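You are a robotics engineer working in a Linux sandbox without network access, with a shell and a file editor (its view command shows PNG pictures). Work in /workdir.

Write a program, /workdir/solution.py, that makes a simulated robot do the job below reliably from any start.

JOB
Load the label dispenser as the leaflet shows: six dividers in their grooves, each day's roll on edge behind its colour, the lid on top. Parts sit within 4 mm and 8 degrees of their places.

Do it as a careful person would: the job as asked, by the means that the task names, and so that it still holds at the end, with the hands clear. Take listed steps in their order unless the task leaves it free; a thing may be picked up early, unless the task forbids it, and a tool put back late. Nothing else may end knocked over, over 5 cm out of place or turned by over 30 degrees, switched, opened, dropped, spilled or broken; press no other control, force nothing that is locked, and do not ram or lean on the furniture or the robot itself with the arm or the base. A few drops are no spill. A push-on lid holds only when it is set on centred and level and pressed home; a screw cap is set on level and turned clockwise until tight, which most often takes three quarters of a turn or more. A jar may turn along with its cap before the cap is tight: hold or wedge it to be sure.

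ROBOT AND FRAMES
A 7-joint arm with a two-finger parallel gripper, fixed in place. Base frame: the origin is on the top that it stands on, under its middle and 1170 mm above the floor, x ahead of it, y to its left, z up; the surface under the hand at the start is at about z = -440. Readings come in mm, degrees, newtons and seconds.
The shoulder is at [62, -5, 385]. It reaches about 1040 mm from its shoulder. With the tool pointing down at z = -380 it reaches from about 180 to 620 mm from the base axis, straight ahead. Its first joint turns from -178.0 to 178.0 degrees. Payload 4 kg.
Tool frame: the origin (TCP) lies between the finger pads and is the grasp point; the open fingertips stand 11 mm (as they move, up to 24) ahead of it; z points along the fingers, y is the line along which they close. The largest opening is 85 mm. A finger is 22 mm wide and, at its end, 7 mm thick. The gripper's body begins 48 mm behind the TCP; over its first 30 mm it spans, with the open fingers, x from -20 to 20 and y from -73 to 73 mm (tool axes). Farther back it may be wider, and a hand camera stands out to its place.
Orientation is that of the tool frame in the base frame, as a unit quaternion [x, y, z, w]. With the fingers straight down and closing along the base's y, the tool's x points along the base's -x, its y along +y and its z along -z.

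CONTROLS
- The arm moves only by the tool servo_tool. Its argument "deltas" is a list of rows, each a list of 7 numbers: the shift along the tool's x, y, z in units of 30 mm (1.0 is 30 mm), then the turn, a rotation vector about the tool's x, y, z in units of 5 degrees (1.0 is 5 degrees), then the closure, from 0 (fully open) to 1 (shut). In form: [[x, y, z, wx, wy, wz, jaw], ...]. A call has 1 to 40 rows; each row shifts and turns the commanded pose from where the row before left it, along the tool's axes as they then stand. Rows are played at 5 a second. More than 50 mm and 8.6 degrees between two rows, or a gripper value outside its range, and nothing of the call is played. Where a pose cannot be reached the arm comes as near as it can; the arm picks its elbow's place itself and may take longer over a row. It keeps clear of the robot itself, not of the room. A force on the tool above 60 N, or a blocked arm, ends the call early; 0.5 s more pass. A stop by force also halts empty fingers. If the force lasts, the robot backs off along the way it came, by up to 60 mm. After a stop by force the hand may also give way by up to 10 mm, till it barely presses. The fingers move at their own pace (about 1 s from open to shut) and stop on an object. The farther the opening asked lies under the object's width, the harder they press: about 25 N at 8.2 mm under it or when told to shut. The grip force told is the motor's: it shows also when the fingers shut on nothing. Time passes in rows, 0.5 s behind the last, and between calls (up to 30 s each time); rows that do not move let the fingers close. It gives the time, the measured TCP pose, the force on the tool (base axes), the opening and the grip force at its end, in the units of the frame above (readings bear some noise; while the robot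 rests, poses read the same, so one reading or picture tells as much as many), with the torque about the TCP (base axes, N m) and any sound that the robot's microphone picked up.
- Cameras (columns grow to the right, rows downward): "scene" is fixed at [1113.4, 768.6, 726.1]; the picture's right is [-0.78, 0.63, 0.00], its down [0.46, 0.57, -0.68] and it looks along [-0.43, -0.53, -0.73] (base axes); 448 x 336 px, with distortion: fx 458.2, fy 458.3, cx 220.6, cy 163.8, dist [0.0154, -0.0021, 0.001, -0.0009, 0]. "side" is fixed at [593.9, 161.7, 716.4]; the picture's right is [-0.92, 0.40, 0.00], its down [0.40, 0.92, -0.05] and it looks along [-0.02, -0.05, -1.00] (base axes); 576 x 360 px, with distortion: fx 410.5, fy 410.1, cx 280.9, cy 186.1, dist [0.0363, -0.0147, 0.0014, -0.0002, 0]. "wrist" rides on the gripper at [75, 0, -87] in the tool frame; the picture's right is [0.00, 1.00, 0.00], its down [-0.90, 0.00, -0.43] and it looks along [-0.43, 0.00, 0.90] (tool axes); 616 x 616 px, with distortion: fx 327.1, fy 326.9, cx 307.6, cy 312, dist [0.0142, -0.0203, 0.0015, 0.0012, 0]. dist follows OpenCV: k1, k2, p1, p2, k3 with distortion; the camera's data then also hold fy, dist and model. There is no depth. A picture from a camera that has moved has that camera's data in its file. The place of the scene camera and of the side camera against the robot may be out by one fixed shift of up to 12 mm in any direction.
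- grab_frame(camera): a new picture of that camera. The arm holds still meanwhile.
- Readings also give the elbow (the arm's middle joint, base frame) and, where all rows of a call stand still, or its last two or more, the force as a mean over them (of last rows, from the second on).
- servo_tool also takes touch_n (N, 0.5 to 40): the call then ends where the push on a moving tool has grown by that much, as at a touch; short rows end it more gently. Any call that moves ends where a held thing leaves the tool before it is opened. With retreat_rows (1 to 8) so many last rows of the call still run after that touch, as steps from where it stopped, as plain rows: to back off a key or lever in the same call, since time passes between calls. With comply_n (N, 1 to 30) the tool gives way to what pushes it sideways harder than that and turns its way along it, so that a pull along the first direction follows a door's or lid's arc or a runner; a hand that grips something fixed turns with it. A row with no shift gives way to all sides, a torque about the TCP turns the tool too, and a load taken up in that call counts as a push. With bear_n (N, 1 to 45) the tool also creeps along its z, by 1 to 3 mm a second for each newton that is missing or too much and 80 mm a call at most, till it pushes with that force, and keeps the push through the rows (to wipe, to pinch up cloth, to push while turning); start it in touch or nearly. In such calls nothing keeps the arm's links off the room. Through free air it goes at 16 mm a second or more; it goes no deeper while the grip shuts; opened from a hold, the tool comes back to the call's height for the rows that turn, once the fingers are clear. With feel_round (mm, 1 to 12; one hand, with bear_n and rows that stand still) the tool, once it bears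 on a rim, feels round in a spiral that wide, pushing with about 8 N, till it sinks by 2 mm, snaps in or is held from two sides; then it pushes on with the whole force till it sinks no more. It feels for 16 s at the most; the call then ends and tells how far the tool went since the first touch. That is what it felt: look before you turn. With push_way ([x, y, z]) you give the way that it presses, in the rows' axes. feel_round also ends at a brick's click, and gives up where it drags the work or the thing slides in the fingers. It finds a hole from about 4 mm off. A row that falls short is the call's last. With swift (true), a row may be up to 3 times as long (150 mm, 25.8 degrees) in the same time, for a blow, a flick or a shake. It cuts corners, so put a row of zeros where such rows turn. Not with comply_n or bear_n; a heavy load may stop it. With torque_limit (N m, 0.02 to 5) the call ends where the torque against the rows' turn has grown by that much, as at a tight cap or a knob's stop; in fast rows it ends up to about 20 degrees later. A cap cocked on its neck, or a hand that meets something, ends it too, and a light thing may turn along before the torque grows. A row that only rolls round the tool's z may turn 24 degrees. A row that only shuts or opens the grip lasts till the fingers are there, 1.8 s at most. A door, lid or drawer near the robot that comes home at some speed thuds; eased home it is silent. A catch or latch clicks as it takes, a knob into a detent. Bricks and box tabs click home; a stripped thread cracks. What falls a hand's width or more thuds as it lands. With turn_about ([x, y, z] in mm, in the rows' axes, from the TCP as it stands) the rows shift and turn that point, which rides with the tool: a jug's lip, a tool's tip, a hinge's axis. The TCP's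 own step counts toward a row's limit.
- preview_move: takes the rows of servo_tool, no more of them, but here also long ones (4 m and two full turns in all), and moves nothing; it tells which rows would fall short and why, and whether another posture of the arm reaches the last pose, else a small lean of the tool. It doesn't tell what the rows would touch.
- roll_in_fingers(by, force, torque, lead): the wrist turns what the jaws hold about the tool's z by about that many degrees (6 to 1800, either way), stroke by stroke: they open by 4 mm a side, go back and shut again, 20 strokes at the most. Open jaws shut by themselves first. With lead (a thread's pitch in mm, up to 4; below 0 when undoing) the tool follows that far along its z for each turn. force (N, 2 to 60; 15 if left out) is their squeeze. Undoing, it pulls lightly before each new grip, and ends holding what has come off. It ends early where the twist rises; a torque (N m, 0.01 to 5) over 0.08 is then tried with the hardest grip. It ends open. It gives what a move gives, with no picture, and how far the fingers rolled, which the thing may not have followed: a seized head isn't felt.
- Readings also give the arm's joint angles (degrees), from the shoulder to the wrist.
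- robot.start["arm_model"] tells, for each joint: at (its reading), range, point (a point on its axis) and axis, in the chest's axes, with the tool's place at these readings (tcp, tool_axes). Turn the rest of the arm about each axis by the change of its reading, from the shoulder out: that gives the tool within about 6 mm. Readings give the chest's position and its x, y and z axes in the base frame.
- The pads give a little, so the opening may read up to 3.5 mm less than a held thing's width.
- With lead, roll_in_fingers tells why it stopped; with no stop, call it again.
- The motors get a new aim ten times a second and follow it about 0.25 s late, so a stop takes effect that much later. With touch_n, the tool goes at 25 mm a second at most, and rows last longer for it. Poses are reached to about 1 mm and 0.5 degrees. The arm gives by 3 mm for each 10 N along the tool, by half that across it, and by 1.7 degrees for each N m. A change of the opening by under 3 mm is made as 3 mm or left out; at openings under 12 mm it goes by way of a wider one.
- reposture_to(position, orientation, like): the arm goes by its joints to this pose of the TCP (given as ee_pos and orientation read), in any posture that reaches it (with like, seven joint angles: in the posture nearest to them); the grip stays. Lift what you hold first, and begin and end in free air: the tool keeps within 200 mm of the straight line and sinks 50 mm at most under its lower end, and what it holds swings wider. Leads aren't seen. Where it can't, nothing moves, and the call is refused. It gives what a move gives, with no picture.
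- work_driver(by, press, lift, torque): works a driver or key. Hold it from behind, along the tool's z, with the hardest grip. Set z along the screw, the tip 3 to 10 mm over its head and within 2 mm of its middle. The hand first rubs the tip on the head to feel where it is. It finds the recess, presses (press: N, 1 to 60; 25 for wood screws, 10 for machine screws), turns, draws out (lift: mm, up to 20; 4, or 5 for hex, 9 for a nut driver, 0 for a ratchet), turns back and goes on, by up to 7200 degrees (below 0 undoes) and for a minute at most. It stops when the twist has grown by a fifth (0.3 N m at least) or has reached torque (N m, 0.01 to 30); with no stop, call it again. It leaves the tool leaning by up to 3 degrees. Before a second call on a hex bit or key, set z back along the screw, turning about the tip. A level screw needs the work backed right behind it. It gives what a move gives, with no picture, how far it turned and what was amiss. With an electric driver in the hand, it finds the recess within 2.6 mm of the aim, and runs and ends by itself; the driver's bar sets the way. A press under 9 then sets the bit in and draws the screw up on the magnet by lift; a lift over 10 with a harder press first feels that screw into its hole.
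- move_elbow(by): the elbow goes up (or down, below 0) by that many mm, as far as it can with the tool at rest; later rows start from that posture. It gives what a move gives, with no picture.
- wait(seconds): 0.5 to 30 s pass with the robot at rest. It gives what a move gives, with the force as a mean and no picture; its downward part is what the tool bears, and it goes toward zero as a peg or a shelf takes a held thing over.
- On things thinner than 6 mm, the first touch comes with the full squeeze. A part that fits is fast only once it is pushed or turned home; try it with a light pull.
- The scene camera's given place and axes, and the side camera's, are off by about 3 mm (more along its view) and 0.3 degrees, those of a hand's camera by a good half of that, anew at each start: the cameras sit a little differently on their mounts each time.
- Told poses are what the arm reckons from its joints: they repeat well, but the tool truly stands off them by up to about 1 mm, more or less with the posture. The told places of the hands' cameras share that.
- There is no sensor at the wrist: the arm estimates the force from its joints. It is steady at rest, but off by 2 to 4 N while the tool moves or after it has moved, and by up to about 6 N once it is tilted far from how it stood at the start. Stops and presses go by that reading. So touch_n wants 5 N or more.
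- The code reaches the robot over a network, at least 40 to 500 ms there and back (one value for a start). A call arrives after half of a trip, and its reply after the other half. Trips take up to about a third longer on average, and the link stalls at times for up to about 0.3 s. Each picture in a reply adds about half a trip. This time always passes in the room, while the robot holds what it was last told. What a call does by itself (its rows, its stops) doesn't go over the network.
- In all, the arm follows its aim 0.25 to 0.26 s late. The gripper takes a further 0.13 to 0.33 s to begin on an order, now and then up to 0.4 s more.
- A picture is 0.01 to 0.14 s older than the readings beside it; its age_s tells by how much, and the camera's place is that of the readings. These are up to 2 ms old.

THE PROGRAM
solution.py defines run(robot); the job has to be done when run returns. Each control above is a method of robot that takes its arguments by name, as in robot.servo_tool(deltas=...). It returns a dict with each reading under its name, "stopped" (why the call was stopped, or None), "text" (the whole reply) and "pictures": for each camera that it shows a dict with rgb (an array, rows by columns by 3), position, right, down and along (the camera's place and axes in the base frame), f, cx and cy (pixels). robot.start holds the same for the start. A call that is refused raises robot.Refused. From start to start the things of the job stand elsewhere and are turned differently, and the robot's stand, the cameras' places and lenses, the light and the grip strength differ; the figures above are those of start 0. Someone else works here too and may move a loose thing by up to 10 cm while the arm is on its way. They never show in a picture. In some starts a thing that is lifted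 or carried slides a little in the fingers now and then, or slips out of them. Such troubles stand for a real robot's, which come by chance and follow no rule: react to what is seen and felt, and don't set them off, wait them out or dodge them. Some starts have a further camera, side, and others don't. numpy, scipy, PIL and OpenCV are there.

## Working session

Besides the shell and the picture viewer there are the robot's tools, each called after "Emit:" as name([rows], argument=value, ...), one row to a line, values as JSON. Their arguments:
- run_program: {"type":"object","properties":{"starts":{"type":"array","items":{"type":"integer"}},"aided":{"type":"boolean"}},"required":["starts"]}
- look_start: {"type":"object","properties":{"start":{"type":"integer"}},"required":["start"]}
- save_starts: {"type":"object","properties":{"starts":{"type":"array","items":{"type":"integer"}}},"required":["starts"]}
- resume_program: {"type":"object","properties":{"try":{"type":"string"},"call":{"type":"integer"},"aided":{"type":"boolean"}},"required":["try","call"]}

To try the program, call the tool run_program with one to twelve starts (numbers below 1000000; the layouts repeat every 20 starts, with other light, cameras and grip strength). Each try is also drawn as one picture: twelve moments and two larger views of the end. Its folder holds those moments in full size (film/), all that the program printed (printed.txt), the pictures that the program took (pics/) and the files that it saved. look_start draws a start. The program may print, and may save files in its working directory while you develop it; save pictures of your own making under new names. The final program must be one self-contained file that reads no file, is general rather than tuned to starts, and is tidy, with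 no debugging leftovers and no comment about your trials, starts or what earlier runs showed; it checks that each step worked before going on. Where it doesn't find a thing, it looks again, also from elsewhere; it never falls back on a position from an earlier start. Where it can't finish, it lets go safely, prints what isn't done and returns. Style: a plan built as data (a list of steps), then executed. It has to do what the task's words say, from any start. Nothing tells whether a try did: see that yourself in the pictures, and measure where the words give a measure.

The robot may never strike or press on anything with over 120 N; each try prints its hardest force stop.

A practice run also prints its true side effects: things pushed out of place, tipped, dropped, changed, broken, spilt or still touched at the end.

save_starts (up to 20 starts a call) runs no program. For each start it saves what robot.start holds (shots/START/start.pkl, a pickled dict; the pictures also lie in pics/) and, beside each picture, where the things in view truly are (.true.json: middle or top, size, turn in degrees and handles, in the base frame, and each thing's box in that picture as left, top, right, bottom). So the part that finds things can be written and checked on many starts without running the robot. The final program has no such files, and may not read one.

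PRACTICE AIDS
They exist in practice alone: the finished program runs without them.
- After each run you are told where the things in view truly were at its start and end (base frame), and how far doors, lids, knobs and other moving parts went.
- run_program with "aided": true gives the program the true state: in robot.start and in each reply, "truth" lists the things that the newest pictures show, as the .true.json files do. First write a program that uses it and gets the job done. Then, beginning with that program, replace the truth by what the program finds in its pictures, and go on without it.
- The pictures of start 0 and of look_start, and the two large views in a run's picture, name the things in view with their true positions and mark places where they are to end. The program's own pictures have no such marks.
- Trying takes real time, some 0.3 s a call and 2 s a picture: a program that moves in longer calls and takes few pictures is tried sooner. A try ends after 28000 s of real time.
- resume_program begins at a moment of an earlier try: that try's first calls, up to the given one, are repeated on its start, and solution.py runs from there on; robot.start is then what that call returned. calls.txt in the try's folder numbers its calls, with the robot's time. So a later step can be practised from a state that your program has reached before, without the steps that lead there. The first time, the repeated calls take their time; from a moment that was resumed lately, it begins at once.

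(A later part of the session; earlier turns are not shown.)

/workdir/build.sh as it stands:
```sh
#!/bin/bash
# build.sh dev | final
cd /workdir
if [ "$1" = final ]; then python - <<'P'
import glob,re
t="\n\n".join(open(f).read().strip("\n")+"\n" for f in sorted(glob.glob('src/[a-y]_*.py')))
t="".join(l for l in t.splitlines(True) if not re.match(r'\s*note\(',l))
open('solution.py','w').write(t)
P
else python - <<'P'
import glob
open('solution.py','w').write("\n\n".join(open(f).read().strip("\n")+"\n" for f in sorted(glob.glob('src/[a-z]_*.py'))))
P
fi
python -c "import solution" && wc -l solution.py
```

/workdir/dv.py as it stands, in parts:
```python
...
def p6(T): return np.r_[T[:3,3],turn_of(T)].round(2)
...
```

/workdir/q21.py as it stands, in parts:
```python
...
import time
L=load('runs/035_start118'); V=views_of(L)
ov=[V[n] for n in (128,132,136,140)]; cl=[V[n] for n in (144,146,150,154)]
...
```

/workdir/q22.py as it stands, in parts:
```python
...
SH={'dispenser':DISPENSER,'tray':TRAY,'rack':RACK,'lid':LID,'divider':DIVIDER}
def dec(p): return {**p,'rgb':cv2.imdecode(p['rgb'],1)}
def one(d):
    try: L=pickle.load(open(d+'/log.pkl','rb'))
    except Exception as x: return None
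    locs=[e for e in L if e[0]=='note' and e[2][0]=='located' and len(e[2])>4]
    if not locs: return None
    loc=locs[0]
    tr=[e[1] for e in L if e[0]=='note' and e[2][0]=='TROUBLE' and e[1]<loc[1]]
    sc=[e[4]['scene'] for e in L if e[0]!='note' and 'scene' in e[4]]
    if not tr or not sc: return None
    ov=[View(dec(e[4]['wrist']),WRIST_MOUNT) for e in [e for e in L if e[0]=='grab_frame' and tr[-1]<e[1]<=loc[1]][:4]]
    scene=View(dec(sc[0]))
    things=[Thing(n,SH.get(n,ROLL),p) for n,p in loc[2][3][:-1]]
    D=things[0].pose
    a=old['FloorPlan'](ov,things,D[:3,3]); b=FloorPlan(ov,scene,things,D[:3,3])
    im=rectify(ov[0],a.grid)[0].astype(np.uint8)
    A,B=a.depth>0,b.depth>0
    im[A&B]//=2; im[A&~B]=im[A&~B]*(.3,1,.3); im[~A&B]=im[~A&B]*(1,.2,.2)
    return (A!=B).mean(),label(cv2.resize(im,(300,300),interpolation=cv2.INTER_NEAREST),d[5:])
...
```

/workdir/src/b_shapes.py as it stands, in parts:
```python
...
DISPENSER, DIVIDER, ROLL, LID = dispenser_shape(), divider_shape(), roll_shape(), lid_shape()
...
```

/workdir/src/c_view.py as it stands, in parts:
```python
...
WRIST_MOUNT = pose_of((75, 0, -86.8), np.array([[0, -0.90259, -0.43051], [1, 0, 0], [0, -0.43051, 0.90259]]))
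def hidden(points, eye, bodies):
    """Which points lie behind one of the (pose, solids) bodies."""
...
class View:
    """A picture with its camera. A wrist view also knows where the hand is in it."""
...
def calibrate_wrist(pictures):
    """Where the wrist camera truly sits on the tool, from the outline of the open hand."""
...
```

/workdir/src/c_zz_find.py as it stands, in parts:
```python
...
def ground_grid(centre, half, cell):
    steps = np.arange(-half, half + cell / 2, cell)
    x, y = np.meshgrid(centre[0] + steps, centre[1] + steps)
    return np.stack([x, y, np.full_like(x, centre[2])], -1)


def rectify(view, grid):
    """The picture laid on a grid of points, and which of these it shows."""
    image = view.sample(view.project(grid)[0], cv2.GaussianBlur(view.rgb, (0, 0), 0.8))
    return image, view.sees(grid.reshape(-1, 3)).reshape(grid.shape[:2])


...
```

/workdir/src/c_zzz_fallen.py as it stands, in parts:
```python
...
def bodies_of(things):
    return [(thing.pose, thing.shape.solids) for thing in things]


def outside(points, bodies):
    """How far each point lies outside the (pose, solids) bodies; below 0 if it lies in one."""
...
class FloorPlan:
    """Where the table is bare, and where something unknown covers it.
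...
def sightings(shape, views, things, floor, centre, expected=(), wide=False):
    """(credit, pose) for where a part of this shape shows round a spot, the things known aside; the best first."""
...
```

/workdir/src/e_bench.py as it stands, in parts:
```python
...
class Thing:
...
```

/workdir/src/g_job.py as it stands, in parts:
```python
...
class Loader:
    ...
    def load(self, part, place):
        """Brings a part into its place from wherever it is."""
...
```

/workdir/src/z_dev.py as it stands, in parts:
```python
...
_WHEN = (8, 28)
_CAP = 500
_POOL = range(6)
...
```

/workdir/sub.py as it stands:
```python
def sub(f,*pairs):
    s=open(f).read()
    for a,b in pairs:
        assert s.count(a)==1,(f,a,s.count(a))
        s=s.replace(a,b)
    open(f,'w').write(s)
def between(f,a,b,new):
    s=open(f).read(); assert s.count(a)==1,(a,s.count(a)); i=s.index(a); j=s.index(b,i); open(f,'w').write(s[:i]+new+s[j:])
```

View /workdir/v/b.png

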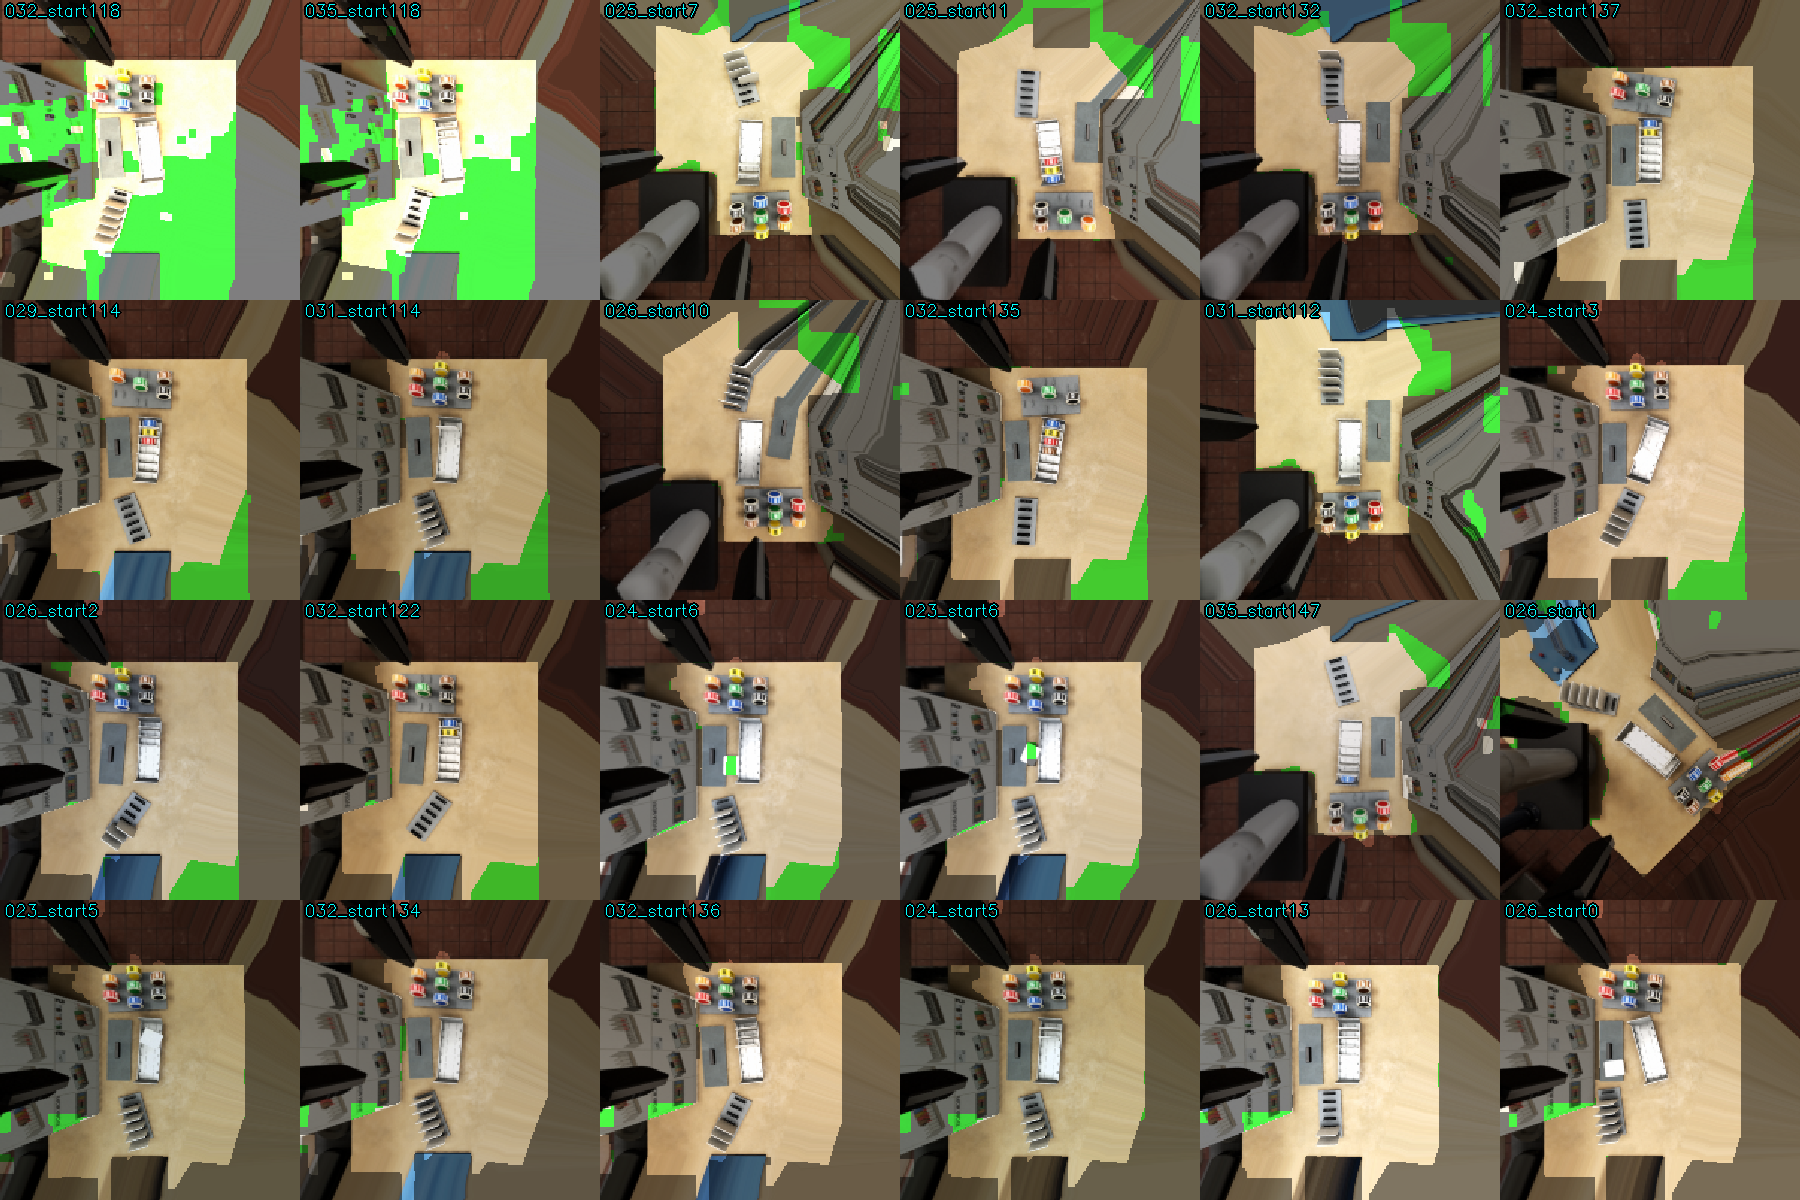

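```bash
cd /workdir; cat > q23.py <<'E'
exec(open('q22.py').read().split('def one')[0])
d='runs/035_start118'
L=pickle.load(open(d+'/log.pkl','rb'))
loc=[e for e in L if e[0]=='note' and e[2][0]=='located' and len(e[2])>4][0]
ov=[View(dec(e[4]['wrist']),WRIST_MOUNT) for e in [e for e in L if e[0]=='grab_frame' and 122<e[1]][:4]]
scene=View(dec([e[4]['scene'] for e in L if e[0]!='note' and 'scene' in e[4]][0]))
things=[Thing(n,SH.get(n,ROLL),p) for n,p in loc[2][3][:-1]]
D=things[0].pose
grid=ground_grid(D[:3,3],600,6); points=grid.reshape(-1,3); bodies=bodies_of(things); gap=outside(points+3*Z,bodies)
top,bot=[],[]
for view in [scene]+ov:
    image,seen=rectify(view,grid)
    logs,covered=np.log(image+12).reshape(-1,3),hidden(points,view.eye,bodies)
    shown=seen.ravel()&~covered
    ref=np.median(logs[shown&(gap<40)],0); print(np.exp(ref)-12); logs-=ref
    alike,w=(logs.std(1)<.075)&(logs.mean(1)>-.7),np.median(image,2).ravel()>248
    v=(shown*np.where(alike,1,w-1)).reshape(201,201)
    top.append(image.astype(np.uint8)); bot.append(np.repeat((127+127*v)[...,None],3,2).astype(np.uint8))
Image.fromarray(cv2.resize(np.vstack([np.hstack(top),np.hstack(bot)]),None,fx=1.7,fy=1.7,interpolation=cv2.INTER_NEAREST)).save('v/a.png')
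E
python q23.py
```

```text
[201.8752  170.3465  118.97034]
[254.12222 253.88376 208.98053]
[254.04346 246.70547 164.41063]
[254.12238 253.96317 226.92099]
[253.97507 253.33438 188.51079]
```

View /workdir/v/a.png

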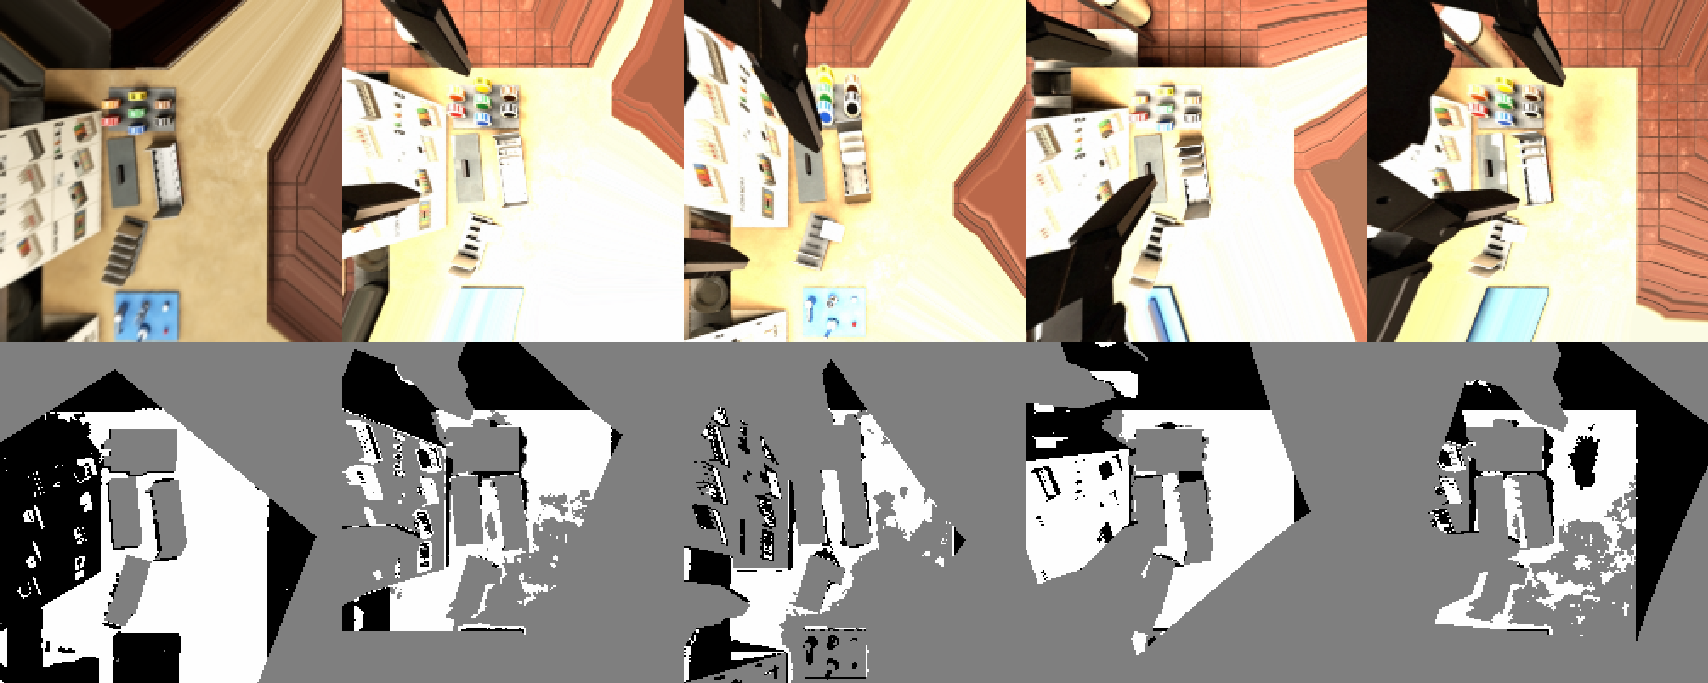

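```bash
cd /workdir; python - <<'E'
from sub import *
between('src/c_zzz_fallen.py','                alike, washed_out =','        size, patch','''                darkest, middle, _ = np.sort(image).reshape(-1, 3).T
                alike = (logs.std(1) < 0.075) & (logs.mean(1) > -0.7) & (darkest < 240)
                votes += weight * shown * np.where(alike, 1, np.where(middle < 240, -1, 0))
''')
E
./build.sh dev; sed -i 's/\[:24\]/[:12]/' q22.py; timeout 300 python q22.py; cat > q24.py <<'E'
exec(open('q23.py').read().split('grid=')[0])
mount=calibrate_wrist([dec(L[0][4]['wrist'])])
W={e[1]:View(dec(e[4]['wrist']),mount) for e in L if e[0]=='grab_frame' and 122<e[1]<200}
floor=FloorPlan(ov,scene,things,D[:3,3]); table=loc[2][4]
for ns,spot in (((144,146,150,154),(540,235)),((156,158,162,166),(610,-44))):
    for c,p in sightings(DIVIDER,[W[n] for n in ns],things,floor,np.r_[spot,table])[:5]: print(round(c,2),p6(p))
    print()
E
python q24.py
```

```text
2228 solution.py
27
1.07 [ 551.93  283.62 -429.5    49.94   84.36  -68.21]
1.05 [ 552.03  283.33 -428.64   50.24   86.26  -68.34]
1.04 [ 551.88  283.62 -430.34   48.93   81.57  -68.05]
0.98 [ 551.93  283.74 -428.64   49.16   84.62  -69.41]
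0.97 [ 551.6   283.87 -428.79  -74.34   73.48   89.67]

0.73 [ 611.3   -74.09 -408.59   -8.86   10.11   90.07]
0.68 [ 603.64  -73.33 -406.85  124.78  124.29  -22.44]
0.67 [ 605.96  -73.39 -406.71   -3.49   15.43   89.25]
0.59 [ 601.68  -72.65 -402.8     1.58   20.36   88.47]
0.56 [ 616.34  -49.25 -411.28   -5.79   -5.38  -97.11]
```

View /workdir/v/b.png

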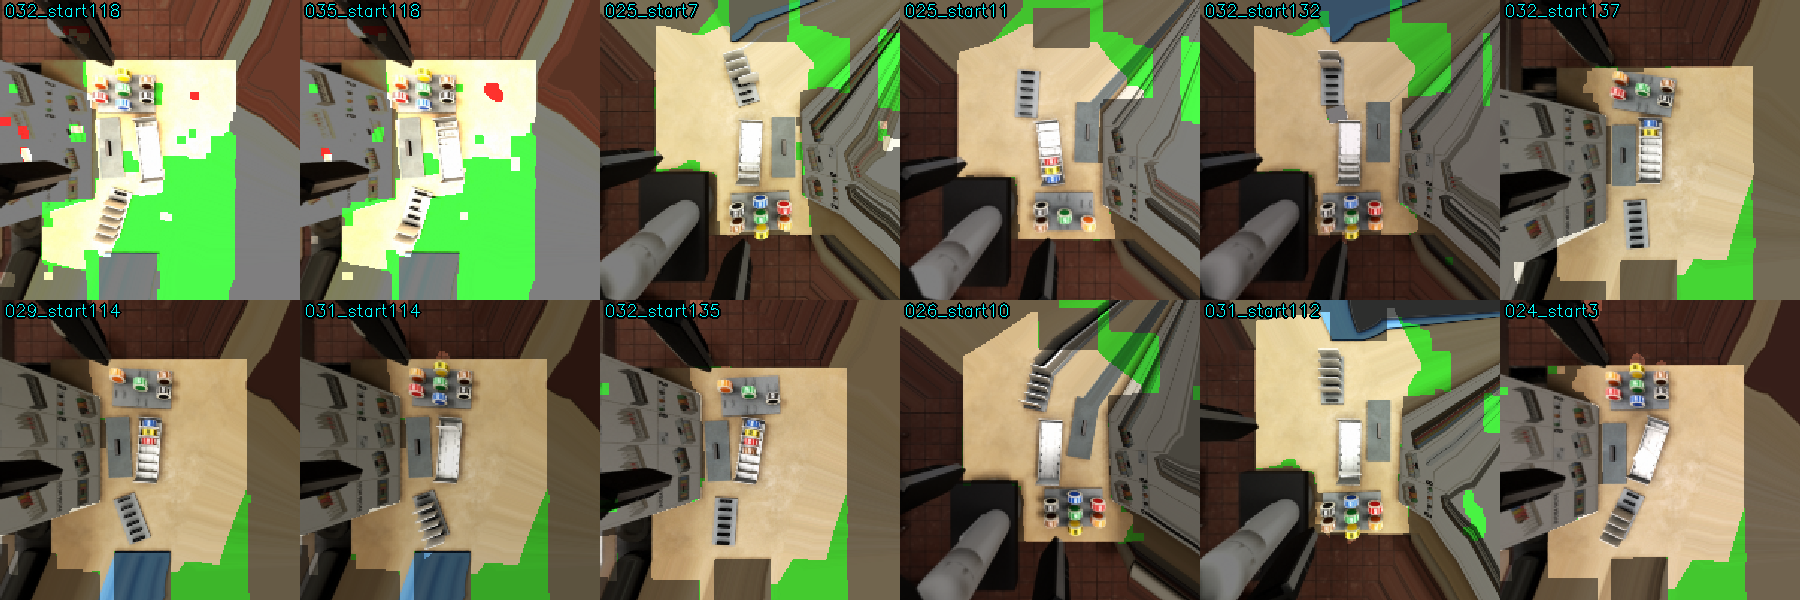

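```bash
cd /workdir; sed -i 's/^_CAP = 500/_CAP = 800/' src/z_dev.py; ./build.sh dev; df -h /workdir | tail -1
```

```text
2228 solution.py
/dev/vda        252G   13G   69G  16% /
```

Emit:
run_program(starts=[118,142,149,152,153,154,155,156,157,158,159,164])

```text
start 118: the program ran to its end; ended at 990 s after 502 calls; force stops 0; side effects: none; picture: runs/036_start118/film.png
truly, at the start (base frame, mm): label dispenser middle [627.0, 69.0, -405.0], turned 83.0 degrees; divider middle [513.0, 240.0, -404.0], turned 107.0 degrees; divider middle [503.0, 272.0, -404.0], turned 107.0 degrees; divider middle [494.0, 303.0, -404.0], turned 107.0 degrees; divider middle [484.0, 335.0, -404.0], turned 107.0 degrees; divider middle [475.0, 367.0, -404.0], turned 107.0 degrees; divider middle [466.0, 398.0, -404.0], turned 107.0 degrees; monday label roll middle [532.0, -99.0, -406.0], turned 0.0 degrees; tuesday label roll middle [533.0, -211.0, -406.0], turned 0.0 degrees; wednesday label roll middle [444.0, -127.0, -406.0], turned 0.0 degrees; thursday label roll middle [621.0, -183.0, -406.0], turned 0.0 degrees; friday label roll middle [532.0, -155.0, -406.0], turned 0.0 degrees; saturday label roll middle [445.0, -183.0, -406.0], turned 0.0 degrees; sunday label roll middle [620.0, -127.0, -406.0], turned 0.0 degrees; dispenser lid middle [471.0, 62.0, -422.0], turned 85.0 degrees
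truly, at the end (base frame, mm): label dispenser middle [626.0, 69.0, -405.0], turned 83.0 degrees; divider middle [616.0, -10.0, -405.0], turned 84.0 degrees; divider middle [621.0, 21.0, -405.0], turned 83.0 degrees; divider middle [623.0, 53.0, -405.0], turned 83.0 degrees; divider middle [628.0, 85.0, -405.0], turned 83.0 degrees; divider middle [631.0, 117.0, -405.0], turned 83.0 degrees; divider middle [634.0, 149.0, -405.0], turned 83.0 degrees; monday label roll middle [615.0, -26.0, -408.0], turned -6.0 degrees; tuesday label roll middle [618.0, 6.0, -407.0], turned -7.0 degrees; wednesday label roll middle [622.0, 37.0, -407.0], turned -7.0 degrees; thursday label roll middle [625.0, 69.0, -407.0], turned -7.0 degrees; friday label roll middle [629.0, 101.0, -407.0], turned -7.0 degrees; saturday label roll middle [633.0, 133.0, -407.0], turned -7.0 degrees; sunday label roll middle [637.0, 166.0, -408.0], turned 174.0 degrees; dispenser lid middle [626.0, 70.0, -362.0], turned 83.0 degrees; roll cradle middle [533.0, -155.0, -435.0], turned 90.0 degrees
Trying to stand divider 1 in its groove: the divider does not sit in its place
The dispenser is loaded and its lid is on.

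start 142: the program ran to its end; ended at 763 s after 384 calls; force stops 0; side effects: none; picture: runs/036_start142/film.png
truly, at the start (base frame, mm): label dispenser middle [623.0, 63.0, -405.0], turned 92.0 degrees; divider middle [588.0, 259.0, -404.0], turned 126.0 degrees; divider middle [569.0, 286.0, -404.0], turned 126.0 degrees; divider middle [550.0, 313.0, -404.0], turned 126.0 degrees; divider middle [530.0, 340.0, -404.0], turned 126.0 degrees; divider middle [511.0, 366.0, -404.0], turned 126.0 degrees; divider middle [492.0, 393.0, -404.0], turned 126.0 degrees; monday label roll middle [524.0, -107.0, -406.0], turned 2.0 degrees; tuesday label roll middle [527.0, -219.0, -406.0], turned 2.0 degrees; wednesday label roll middle [437.0, -137.0, -406.0], turned 2.0 degrees; thursday label roll middle [614.0, -188.0, -406.0], turned 2.0 degrees; friday label roll middle [526.0, -163.0, -406.0], turned 2.0 degrees; saturday label roll middle [438.0, -193.0, -406.0], turned 2.0 degrees; sunday label roll middle [613.0, -132.0, -406.0], turned 2.0 degrees; dispenser lid middle [478.0, 78.0, -422.0], turned 94.0 degrees
truly, at the end (base frame, mm): label dispenser middle [623.0, 63.0, -405.0], turned 92.0 degrees; divider middle [626.0, -17.0, -405.0], turned 92.0 degrees; divider middle [624.0, 15.0, -405.0], turned 92.0 degrees; divider middle [623.0, 47.0, -405.0], turned 92.0 degrees; divider middle [622.0, 79.0, -405.0], turned 92.0 degrees; divider middle [621.0, 111.0, -405.0], turned 92.0 degrees; divider middle [619.0, 143.0, -405.0], turned 92.0 degrees; monday label roll middle [626.0, -33.0, -408.0], turned 2.0 degrees; tuesday label roll middle [625.0, 0.0, -407.0], turned 2.0 degrees; wednesday label roll middle [624.0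, 30.0, -407.0], turned 2.0 degrees; thursday label roll middle [622.0, 63.0, -408.0], turned 2.0 degrees; friday label roll middle [621.0, 94.0, -407.0], turned 2.0 degrees; saturday label roll middle [620.0, 127.0, -408.0], turned 2.0 degrees; sunday label roll middle [619.0, 158.0, -408.0], turned 2.0 degrees; dispenser lid middle [623.0, 63.0, -362.0], turned 92.0 degrees; roll cradle middle [526.0, -163.0, -435.0], turned 92.0 degrees
The dispenser is loaded and its lid is on.

start 149: the program ran to its end; ended at 739 s after 386 calls; force stops 0; side effects: none; picture: runs/036_start149/film.png
truly, at the start (base frame, mm): label dispenser middle [593.0, 62.0, -405.0], turned 79.0 degrees; divider middle [552.0, 252.0, -404.0], turned 116.0 degrees; divider middle [537.0, 281.0, -404.0], turned 116.0 degrees; divider middle [523.0, 311.0, -404.0], turned 116.0 degrees; divider middle [508.0, 341.0, -404.0], turned 116.0 degrees; divider middle [494.0, 370.0, -404.0], turned 116.0 degrees; divider middle [479.0, 400.0, -404.0], turned 116.0 degrees; monday label roll middle [542.0, -127.0, -406.0], turned 3.0 degrees; tuesday label roll middle [549.0, -238.0, -406.0], turned 3.0 degrees; wednesday label roll middle [456.0, -160.0, -406.0], turned 3.0 degrees; thursday label roll middle [635.0, -205.0, -406.0], turned 3.0 degrees; friday label roll middle [545.0, -182.0, -406.0], turned 3.0 degrees; saturday label roll middle [459.0, -216.0, -406.0], turned 3.0 degrees; sunday label roll middle [631.0, -149.0, -406.0], turned 3.0 degrees; dispenser lid middle [461.0, 60.0, -422.0], turned 90.0 degrees
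truly, at the end (base frame, mm): label dispenser middle [592.0, 62.0, -405.0], turned 80.0 degrees; divider middle [578.0, -16.0, -405.0], turned 79.0 degrees; divider middle [584.0, 15.0, -405.0], turned 80.0 degrees; divider middle [589.0, 47.0, -405.0], turned 80.0 degrees; divider middle [596.0, 78.0, -405.0], turned 80.0 degrees; divider middle [600.0, 110.0, -405.0], turned 79.0 degrees; divider middle [607.0, 141.0, -405.0], turned 80.0 degrees; monday label roll middle [575.0, -31.0, -408.0], turned -10.0 degrees; tuesday label roll middle [581.0, 0.0, -408.0], turned -10.0 degrees; wednesday label roll middle [586.0, 32.0, -408.0], turned -11.0 degrees; thursday label roll middle [592.0, 63.0, -407.0], turned -11.0 degrees; friday label roll middle [598.0, 94.0, -407.0], turned -11.0 degrees; saturday label roll middle [603.0, 125.0, -407.0], turned -11.0 degrees; sunday label roll middle [609.0, 157.0, -407.0], turned -10.0 degrees; dispenser lid middle [593.0, 63.0, -362.0], turned 80.0 degrees; roll cradle middle [545.0, -182.0, -435.0], turned 93.0 degrees
The dispenser is loaded and its lid is on.

start 152: the program ran to its end; ended at 863 s after 415 calls; force stops 0; side effects: none; picture: runs/036_start152/film.png
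truly, at the start (base frame, mm): label dispenser middle [259.0, -193.0, 35.0], turned -89.0 degrees; divider middle [188.0, -388.0, 36.0], turned -90.0 degrees; divider middle [188.0, -421.0, 36.0], turned -90.0 degrees; divider middle [188.0, -454.0, 36.0], turned -90.0 degrees; divider middle [188.0, -487.0, 36.0], turned -90.0 degrees; divider middle [188.0, -520.0, 36.0], turned -90.0 degrees; divider middle [188.0, -553.0, 36.0], turned -90.0 degrees; monday label roll middle [265.0, -7.0, 34.0], turned 178.0 degrees; tuesday label roll middle [269.0, 105.0, 34.0], turned 178.0 degrees; wednesday label roll middle [354.0, 18.0, 34.0], turned 178.0 degrees; thursday label roll middle [180.0, 80.0, 34.0], turned 178.0 degrees; friday label roll middle [267.0, 49.0, 34.0], turned 178.0 degrees; saturday label roll middle [356.0, 74.0, 34.0], turned 178.0 degrees; sunday label roll middle [178.0, 24.0, 34.0], turned 178.0 degrees; dispenser lid middle [372.0, -270.0, 18.0], turned -90.0 degrees; divider holder middle [188.0, -471.0, 9.0], turned -90.0 degrees
truly, at the end (base frame, mm): label dispenser middle [262.0, -193.0, 35.0], turned -88.0 degrees; divider middle [259.0, -113.0, 35.0], turned -88.0 degrees; divider middle [260.0, -145.0, 35.0], turned -88.0 degrees; divider middle [261.0, -177.0, 35.0], turned -88.0 degrees; divider middle [262.0, -209.0, 35.0], turned -88.0 degrees; divider middle [264.0, -241.0, 35.0], turned -88.0 degrees; divider middle [264.0, -273.0, 35.0], turned -88.0 degrees; monday label roll middle [259.0, -96.0, 32.0], turned -178.0 degrees; tuesday label roll middle [259.0, -129.0, 33.0], turned 2.0 degrees; wednesday label roll middle [261.0, -162.0, 33.0], turned 2.0 degrees; thursday label roll middle [262.0, -193.0, 33.0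], turned 2.0 degrees; friday label roll middle [263.0, -226.0, 33.0], turned -178.0 degrees; saturday label roll middle [264.0, -256.0, 33.0], turned 2.0 degrees; sunday label roll middle [265.0, -289.0, 32.0], turned 2.0 degrees; dispenser lid middle [262.0, -194.0, 78.0], turned -88.0 degrees; roll cradle middle [267.0, 49.0, 5.0], turned -92.0 degrees
The dispenser is loaded and its lid is on.

start 153: the program ran to its end; ended at 783 s after 388 calls; force stops 0; side effects: none; picture: runs/036_start153/film.png
truly, at the start (base frame, mm): label dispenser middle [619.0, 55.0, -405.0], turned 91.0 degrees; divider middle [539.0, 219.0, -404.0], turned 88.0 degrees; divider middle [541.0, 252.0, -404.0], turned 88.0 degrees; divider middle [542.0, 285.0, -404.0], turned 88.0 degrees; divider middle [543.0, 318.0, -404.0], turned 88.0 degrees; divider middle [545.0, 351.0, -404.0], turned 88.0 degrees; divider middle [546.0, 384.0, -404.0], turned 88.0 degrees; monday label roll middle [587.0, -101.0, -406.0], turned 0.0 degrees; tuesday label roll middle [587.0, -213.0, -406.0], turned 0.0 degrees; wednesday label roll middle [499.0, -128.0, -406.0], turned 0.0 degrees; thursday label roll middle [675.0, -186.0, -406.0], turned 0.0 degrees; friday label roll middle [587.0, -157.0, -406.0], turned 0.0 degrees; saturday label roll middle [499.0, -184.0, -406.0], turned 0.0 degrees; sunday label roll middle [675.0, -130.0, -406.0], turned 0.0 degrees; dispenser lid middle [466.0, 69.0, -422.0], turned 88.0 degrees
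truly, at the end (base frame, mm): label dispenser middle [614.0, 56.0, -405.0], turned 92.0 degrees; divider middle [618.0, -24.0, -405.0], turned 92.0 degrees; divider middle [617.0, 8.0, -405.0], turned 92.0 degrees; divider middle [616.0, 40.0, -405.0], turned 92.0 degrees; divider middle [613.0, 72.0, -405.0], turned 92.0 degrees; divider middle [613.0, 104.0, -405.0], turned 92.0 degrees; divider middle [612.0, 136.0, -405.0], turned 92.0 degrees; monday label roll middle [618.0, -41.0, -408.0], turned 3.0 degrees; tuesday label roll middle [617.0, -8.0, -407.0], turned 2.0 degrees; wednesday label roll middle [615.0, 24.0, -407.0], turned 3.0 degrees; thursday label roll middle [615.0, 56.0, -407.0], turned -178.0 degrees; friday label roll middle [613.0, 87.0, -407.0], turned 2.0 degrees; saturday label roll middle [612.0, 120.0, -408.0], turned 2.0 degrees; sunday label roll middle [610.0, 152.0, -407.0], turned 2.0 degrees; dispenser lid middle [615.0, 56.0, -362.0], turned 92.0 degrees; roll cradle middle [587.0, -157.0, -435.0], turned 90.0 degrees
The dispenser is loaded and its lid is on.

start 154: the program ran to its end; ended at 881 s after 393 calls; force stops 0; side effects: none; picture: runs/036_start154/film.png
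truly, at the start (base frame, mm): label dispenser middle [585.0, 74.0, -405.0], turned 94.0 degrees; divider middle [483.0, 258.0, -404.0], turned 70.0 degrees; divider middle [494.0, 289.0, -404.0], turned 70.0 degrees; divider middle [505.0, 320.0, -404.0], turned 70.0 degrees; divider middle [516.0, 351.0, -404.0], turned 70.0 degrees; divider middle [528.0, 382.0, -404.0], turned 70.0 degrees; divider middle [539.0, 413.0, -404.0], turned 70.0 degrees; monday label roll middle [554.0, -116.0, -406.0], turned 3.0 degrees; tuesday label roll middle [560.0, -228.0, -406.0], turned 3.0 degrees; wednesday label roll middle [467.0, -149.0, -406.0], turned 3.0 degrees; thursday label roll middle [646.0, -195.0, -406.0], turned 3.0 degrees; friday label roll middle [557.0, -172.0, -406.0], turned 3.0 degrees; saturday label roll middle [470.0, -205.0, -406.0], turned 3.0 degrees; sunday label roll middle [643.0, -139.0, -406.0], turned 3.0 degrees; dispenser lid middle [466.0, 63.0, -422.0], turned 87.0 degrees; syrup pump middle [5.0, 410.0, 15.0], slid to -0.0 (shut 0.0, open 35.0)
truly, at the end (base frame, mm): label dispenser middle [584.0, 73.0, -405.0], turned 94.0 degrees; divider middle [591.0, -7.0, -405.0], turned 95.0 degrees; divider middle [588.0, 25.0, -405.0], turned 94.0 degrees; divider middle [586.0, 57.0, -405.0], turned 94.0 degrees; divider middle [584.0, 89.0, -405.0], turned 94.0 degrees; divider middle [581.0, 121.0, -405.0], turned 94.0 degrees; divider middle [579.0, 152.0, -405.0], turned 94.0 degrees; monday label roll middle [592.0, -22.0, -408.0], turned 5.0 degrees; tuesday label roll middle [589.0, 10.0, -408.0], turned 5.0 degrees; wednesday label roll middle [587.0, 41.0, -407.0], turned 5.0 degrees; thursday label roll middle [584.0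, 73.0, -407.0], turned 4.0 degrees; friday label roll middle [582.0, 105.0, -407.0], turned 4.0 degrees; saturday label roll middle [580.0, 136.0, -407.0], turned 4.0 degrees; sunday label roll middle [577.0, 168.0, -408.0], turned 5.0 degrees; dispenser lid middle [585.0, 72.0, -362.0], turned 94.0 degrees; roll cradle middle [557.0, -172.0, -435.0], turned 93.0 degrees
truly, parts that move: syrup pump slides from 0 (shut) to 35 (open) mm: -0 at the start, -0 to -0 on the way, -0 at the end
The dispenser is loaded and its lid is on.

start 155: the program ran to its end; ended at 755 s after 405 calls; force stops 0; side effects: none; picture: runs/036_start155/film.png
truly, at the start (base frame, mm): label dispenser middle [589.0, 45.0, -405.0], turned 98.0 degrees; divider middle [491.0, 244.0, -404.0], turned 94.0 degrees; divider middle [489.0, 277.0, -404.0], turned 94.0 degrees; divider middle [487.0, 310.0, -404.0], turned 94.0 degrees; divider middle [485.0, 343.0, -404.0], turned 94.0 degrees; divider middle [483.0, 376.0, -404.0], turned 94.0 degrees; divider middle [481.0, 409.0, -404.0], turned 94.0 degrees; monday label roll middle [589.0, -119.0, -406.0], turned -3.0 degrees; tuesday label roll middle [583.0, -231.0, -406.0], turned -3.0 degrees; wednesday label roll middle [499.0, -142.0, -406.0], turned -3.0 degrees; thursday label roll middle [672.0, -207.0, -406.0], turned -3.0 degrees; friday label roll middle [586.0, -175.0, -406.0], turned -3.0 degrees; saturday label roll middle [496.0, -198.0, -406.0], turned -3.0 degrees; sunday label roll middle [675.0, -152.0, -406.0], turned -3.0 degrees; dispenser lid middle [459.0, 46.0, -422.0], turned 87.0 degrees
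truly, at the end (base frame, mm): label dispenser middle [586.0, 44.0, -405.0], turned 99.0 degrees; divider middle [598.0, -34.0, -405.0], turned 99.0 degrees; divider middle [593.0, -3.0, -405.0], turned 99.0 degrees; divider middle [589.0, 28.0, -405.0], turned 99.0 degrees; divider middle [584.0, 60.0, -405.0], turned 99.0 degrees; divider middle [579.0, 92.0, -405.0], turned 98.0 degrees; divider middle [575.0, 124.0, -405.0], turned 99.0 degrees; monday label roll middle [601.0, -51.0, -407.0], turned 9.0 degrees; tuesday label roll middle [595.0, -18.0, -407.0], turned 9.0 degrees; wednesday label roll middle [591.0, 13.0, -407.0], turned 9.0 degrees; thursday label roll middle [586.0, 45.0, -407.0], turned -171.0 degrees; friday label roll middle [581.0, 76.0, -407.0], turned 9.0 degrees; saturday label roll middle [577.0, 107.0, -407.0], turned -172.0 degrees; sunday label roll middle [572.0, 138.0, -408.0], turned -171.0 degrees; dispenser lid middle [585.0, 45.0, -362.0], turned 99.0 degrees; roll cradle middle [585.0, -175.0, -435.0], turned 87.0 degrees
The dispenser is loaded and its lid is on.

start 156: the program ran to its end; ended at 690 s after 381 calls; force stops 0; side effects: none; picture: runs/036_start156/film.png
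truly, at the start (base frame, mm): label dispenser middle [604.0, 62.0, -405.0], turned 84.0 degrees; divider middle [566.0, 256.0, -404.0], turned 117.0 degrees; divider middle [551.0, 286.0, -404.0], turned 117.0 degrees; divider middle [536.0, 315.0, -404.0], turned 117.0 degrees; divider middle [521.0, 345.0, -404.0], turned 117.0 degrees; divider middle [507.0, 374.0, -404.0], turned 117.0 degrees; divider middle [492.0, 404.0, -404.0], turned 117.0 degrees; monday label roll middle [520.0, -106.0, -406.0], turned 1.0 degrees; tuesday label roll middle [521.0, -218.0, -406.0], turned 1.0 degrees; wednesday label roll middle [432.0, -135.0, -406.0], turned 1.0 degrees; thursday label roll middle [608.0, -190.0, -406.0], turned 1.0 degrees; friday label roll middle [520.0, -162.0, -406.0], turned 1.0 degrees; saturday label roll middle [433.0, -191.0, -406.0], turned 1.0 degrees; sunday label roll middle [608.0, -134.0, -406.0], turned 1.0 degrees; dispenser lid middle [463.0, 84.0, -422.0], turned 86.0 degrees; syrup pump middle [5.0, 410.0, 15.0], slid to -0.0 (shut 0.0, open 35.0)
truly, at the end (base frame, mm): label dispenser middle [604.0, 61.0, -405.0], turned 84.0 degrees; divider middle [596.0, -18.0, -405.0], turned 84.0 degrees; divider middle [599.0, 14.0, -405.0], turned 84.0 degrees; divider middle [603.0, 45.0, -405.0], turned 84.0 degrees; divider middle [606.0, 77.0, -405.0], turned 84.0 degrees; divider middle [610.0, 109.0, -405.0], turned 84.0 degrees; divider middle [612.0, 141.0, -405.0], turned 84.0 degrees; monday label roll middle [594.0, -34.0, -407.0], turned -6.0 degrees; tuesday label roll middle [597.0, -3.0, -407.0], turned -6.0 degrees; wednesday label roll middle [600.0, 29.0, -408.0], turned -6.0 degrees; thursday label roll middle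 [604.0, 62.0, -407.0], turned -6.0 degrees; friday label roll middle [607.0, 92.0, -407.0], turned -6.0 degrees; saturday label roll middle [611.0, 124.0, -407.0], turned 174.0 degrees; sunday label roll middle [614.0, 158.0, -408.0], turned -6.0 degrees; dispenser lid middle [604.0, 61.0, -362.0], turned 84.0 degrees; roll cradle middle [520.0, -162.0, -435.0], turned 91.0 degrees
truly, parts that move: syrup pump slides from 0 (shut) to 35 (open) mm: -0 at the start, -0 to -0 on the way, -0 at the end
The dispenser is loaded and its lid is on.

start 157: the program ran to its end; ended at 782 s after 429 calls; force stops 0; side effects: none; picture: runs/036_start157/film.png
truly, at the start (base frame, mm): label dispenser middle [567.0, 43.0, -405.0], turned 91.0 degrees; divider middle [501.0, 252.0, -404.0], turned 86.0 degrees; divider middle [503.0, 285.0, -404.0], turned 86.0 degrees; divider middle [506.0, 318.0, -404.0], turned 86.0 degrees; divider middle [508.0, 351.0, -404.0], turned 86.0 degrees; divider middle [510.0, 384.0, -404.0], turned 86.0 degrees; divider middle [512.0, 417.0, -404.0], turned 86.0 degrees; monday label roll middle [532.0, -129.0, -406.0], turned 9.0 degrees; tuesday label roll middle [549.0, -240.0, -406.0], turned 9.0 degrees; wednesday label roll middle [449.0, -171.0, -406.0], turned 9.0 degrees; thursday label roll middle [632.0, -199.0, -406.0], turned 9.0 degrees; friday label roll middle [540.0, -185.0, -406.0], turned 9.0 degrees; saturday label roll middle [458.0, -226.0, -406.0], turned 9.0 degrees; sunday label roll middle [623.0, -143.0, -406.0], turned 9.0 degrees; dispenser lid middle [461.0, 60.0, -422.0], turned 90.0 degrees
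truly, at the end (base frame, mm): label dispenser middle [566.0, 45.0, -405.0], turned 91.0 degrees; divider middle [567.0, -35.0, -405.0], turned 91.0 degrees; divider middle [567.0, -3.0, -405.0], turned 91.0 degrees; divider middle [566.0, 29.0, -405.0], turned 91.0 degrees; divider middle [566.0, 61.0, -405.0], turned 91.0 degrees; divider middle [565.0, 93.0, -405.0], turned 91.0 degrees; divider middle [564.0, 125.0, -405.0], turned 91.0 degrees; monday label roll middle [568.0, -51.0, -407.0], turned 1.0 degrees; tuesday label roll middle [567.0, -19.0, -407.0], turned 1.0 degrees; wednesday label roll middle [567.0, 14.0, -407.0], turned 1.0 degrees; thursday label roll middle [566.0, 45.0, -407.0], turned -179.0 degrees; friday label roll middle [565.0, 77.0, -407.0], turned 1.0 degrees; saturday label roll middle [565.0, 108.0, -407.0], turned 1.0 degrees; sunday label roll middle [565.0, 139.0, -407.0], turned -179.0 degrees; dispenser lid middle [565.0, 45.0, -362.0], turned 91.0 degrees; roll cradle middle [541.0, -185.0, -435.0], turned 99.0 degrees
truly, parts that move: syrup pump slides from 0 (shut) to 35 (open) mm: -0 at the start, -0 to -0 on the way, -0 at the end
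Trying to put the lid on: the lid does not sit in its place
The dispenser is loaded and its lid is on.

start 158: the program ran to its end; ended at 761 s after 387 calls; force stops 0; side effects: none; picture: runs/036_start158/film.png
truly, at the start (base frame, mm): label dispenser middle [627.0, 69.0, -405.0], turned 83.0 degrees; divider middle [513.0, 240.0, -404.0], turned 107.0 degrees; divider middle [504.0, 272.0, -404.0], turned 107.0 degrees; divider middle [494.0, 303.0, -404.0], turned 107.0 degrees; divider middle [485.0, 335.0, -404.0], turned 107.0 degrees; divider middle [475.0, 367.0, -404.0], turned 107.0 degrees; divider middle [466.0, 398.0, -404.0], turned 107.0 degrees; monday label roll middle [532.0, -99.0, -406.0], turned 0.0 degrees; tuesday label roll middle [533.0, -211.0, -406.0], turned 0.0 degrees; wednesday label roll middle [444.0, -128.0, -406.0], turned 0.0 degrees; thursday label roll middle [621.0, -183.0, -406.0], turned 0.0 degrees; friday label roll middle [532.0, -155.0, -406.0], turned 0.0 degrees; saturday label roll middle [445.0, -184.0, -406.0], turned 0.0 degrees; sunday label roll middle [620.0, -127.0, -406.0], turned 0.0 degrees; dispenser lid middle [471.0, 62.0, -422.0], turned 85.0 degrees
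truly, at the end (base frame, mm): label dispenser middle [627.0, 69.0, -405.0], turned 83.0 degrees; divider middle [617.0, -10.0, -405.0], turned 83.0 degrees; divider middle [621.0, 22.0, -405.0], turned 83.0 degrees; divider middle [624.0, 54.0, -405.0], turned 83.0 degrees; divider middle [628.0, 86.0, -405.0], turned 83.0 degrees; divider middle [633.0, 117.0, -405.0], turned 83.0 degrees; divider middle [636.0, 149.0, -405.0], turned 83.0 degrees; monday label roll middle [615.0, -26.0, -407.0], turned -7.0 degrees; tuesday label roll middle [618.0, 6.0, -407.0], turned -7.0 degrees; wednesday label roll middle [623.0, 38.0, -407.0], turned -7.0 degrees; thursday label roll middle [626.0, 70.0, -407.0], turned -7.0 degrees; friday label roll middle [630.0, 102.0, -407.0], turned -7.0 degrees; saturday label roll middle [634.0, 133.0, -407.0], turned -6.0 degrees; sunday label roll middle [638.0, 165.0, -408.0], turned 173.0 degrees; dispenser lid middle [627.0, 70.0, -362.0], turned 83.0 degrees; roll cradle middle [533.0, -155.0, -435.0], turned 90.0 degrees
The dispenser is loaded and its lid is on.

start 159: the program ran to its end; ended at 841 s after 441 calls; force stops 0; side effects: none; picture: runs/036_start159/film.png
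truly, at the start (base frame, mm): label dispenser middle [245.0, -200.0, 35.0], turned -78.0 degrees; divider middle [222.0, -369.0, 36.0], turned -112.0 degrees; divider middle [210.0, -399.0, 36.0], turned -112.0 degrees; divider middle [198.0, -430.0, 36.0], turned -112.0 degrees; divider middle [185.0, -461.0, 36.0], turned -112.0 degrees; divider middle [173.0, -491.0, 36.0], turned -112.0 degrees; divider middle [161.0, -522.0, 36.0], turned -112.0 degrees; monday label roll middle [293.0, -9.0, 34.0], turned -178.0 degrees; tuesday label roll middle [289.0, 102.0, 34.0], turned -178.0 degrees; wednesday label roll middle [380.0, 22.0, 34.0], turned -178.0 degrees; thursday label roll middle [202.0, 71.0, 34.0], turned -178.0 degrees; friday label roll middle [291.0, 46.0, 34.0], turned -178.0 degrees; saturday label roll middle [378.0, 78.0, 34.0], turned -178.0 degrees; sunday label roll middle [204.0, 15.0, 34.0], turned -178.0 degrees; dispenser lid middle [377.0, -206.0, 18.0], turned -91.0 degrees; leaflet middle [557.0, -225.0, 133.0], turned -87.0 degrees
truly, at the end (base frame, mm): label dispenser middle [248.0, -199.0, 35.0], turned -78.0 degrees; divider middle [232.0, -121.0, 35.0], turned -78.0 degrees; divider middle [238.0, -153.0, 35.0], turned -78.0 degrees; divider middle [244.0, -184.0, 35.0], turned -78.0 degrees; divider middle [251.0, -215.0, 35.0], turned -78.0 degrees; divider middle [258.0, -246.0, 35.0], turned -78.0 degrees; divider middle [265.0, -278.0, 35.0], turned -78.0 degrees; monday label roll middle [228.0, -105.0, 33.0], turned 12.0 degrees; tuesday label roll middle [234.0, -136.0, 33.0], turned 12.0 degrees; wednesday label roll middle [241.0, -168.0, 33.0], turned 12.0 degrees; thursday label roll middle [248.0, -199.0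, 33.0], turned 12.0 degrees; friday label roll middle [254.0, -230.0, 33.0], turned -168.0 degrees; saturday label roll middle [261.0, -262.0, 33.0], turned -168.0 degrees; sunday label roll middle [267.0, -292.0, 33.0], turned 12.0 degrees; dispenser lid middle [248.0, -200.0, 78.0], turned -78.0 degrees; roll cradle middle [291.0, 46.0, 5.0], turned -88.0 degrees
The dispenser is loaded and its lid is on.

start 164: the program ran to its end; ended at 762 s after 390 calls; force stops 0; side effects: none; picture: runs/036_start164/film.png
truly, at the start (base frame, mm): label dispenser middle [629.0, 52.0, -405.0], turned 96.0 degrees; divider middle [524.0, 240.0, -404.0], turned 90.0 degrees; divider middle [524.0, 273.0, -404.0], turned 90.0 degrees; divider middle [525.0, 306.0, -404.0], turned 90.0 degrees; divider middle [525.0, 339.0, -404.0], turned 90.0 degrees; divider middle [525.0, 372.0, -404.0], turned 90.0 degrees; divider middle [525.0, 405.0, -404.0], turned 90.0 degrees; monday label roll middle [540.0, -124.0, -406.0], turned -7.0 degrees; tuesday label roll middle [525.0, -235.0, -406.0], turned -7.0 degrees; wednesday label roll middle [449.0, -140.0, -406.0], turned -7.0 degrees; thursday label roll middle [616.0, -218.0, -406.0], turned -7.0 degrees; friday label roll middle [532.0, -179.0, -406.0], turned -7.0 degrees; saturday label roll middle [441.0, -196.0, -406.0], turned -7.0 degrees; sunday label roll middle [623.0, -163.0, -406.0], turned -7.0 degrees; dispenser lid middle [496.0, 90.0, -422.0], turned 90.0 degrees
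truly, at the end (base frame, mm): label dispenser middle [628.0, 53.0, -405.0], turned 96.0 degrees; divider middle [637.0, -27.0, -405.0], turned 96.0 degrees; divider middle [633.0, 5.0, -405.0], turned 96.0 degrees; divider middle [630.0, 37.0, -405.0], turned 96.0 degrees; divider middle [627.0, 69.0, -405.0], turned 96.0 degrees; divider middle [624.0, 101.0, -405.0], turned 96.0 degrees; divider middle [621.0, 132.0, -405.0], turned 96.0 degrees; monday label roll middle [638.0, -43.0, -407.0], turned 6.0 degrees; tuesday label roll middle [634.0, -11.0, -408.0], turned 6.0 degrees; wednesday label roll middle [632.0, 20.0, -407.0], turned -174.0 degrees; thursday label roll middle [628.0, 53.0, -408.0], turned -174.0 degrees; friday label roll middle [625.0, 83.0, -407.0], turned 5.0 degrees; saturday label roll middle [622.0, 117.0, -407.0], turned 5.0 degrees; sunday label roll middle [619.0, 149.0, -407.0], turned -173.0 degrees; dispenser lid middle [628.0, 53.0, -362.0], turned 96.0 degrees; roll cradle middle [532.0, -179.0, -435.0], turned 83.0 degrees
The dispenser is loaded and its lid is on.
```

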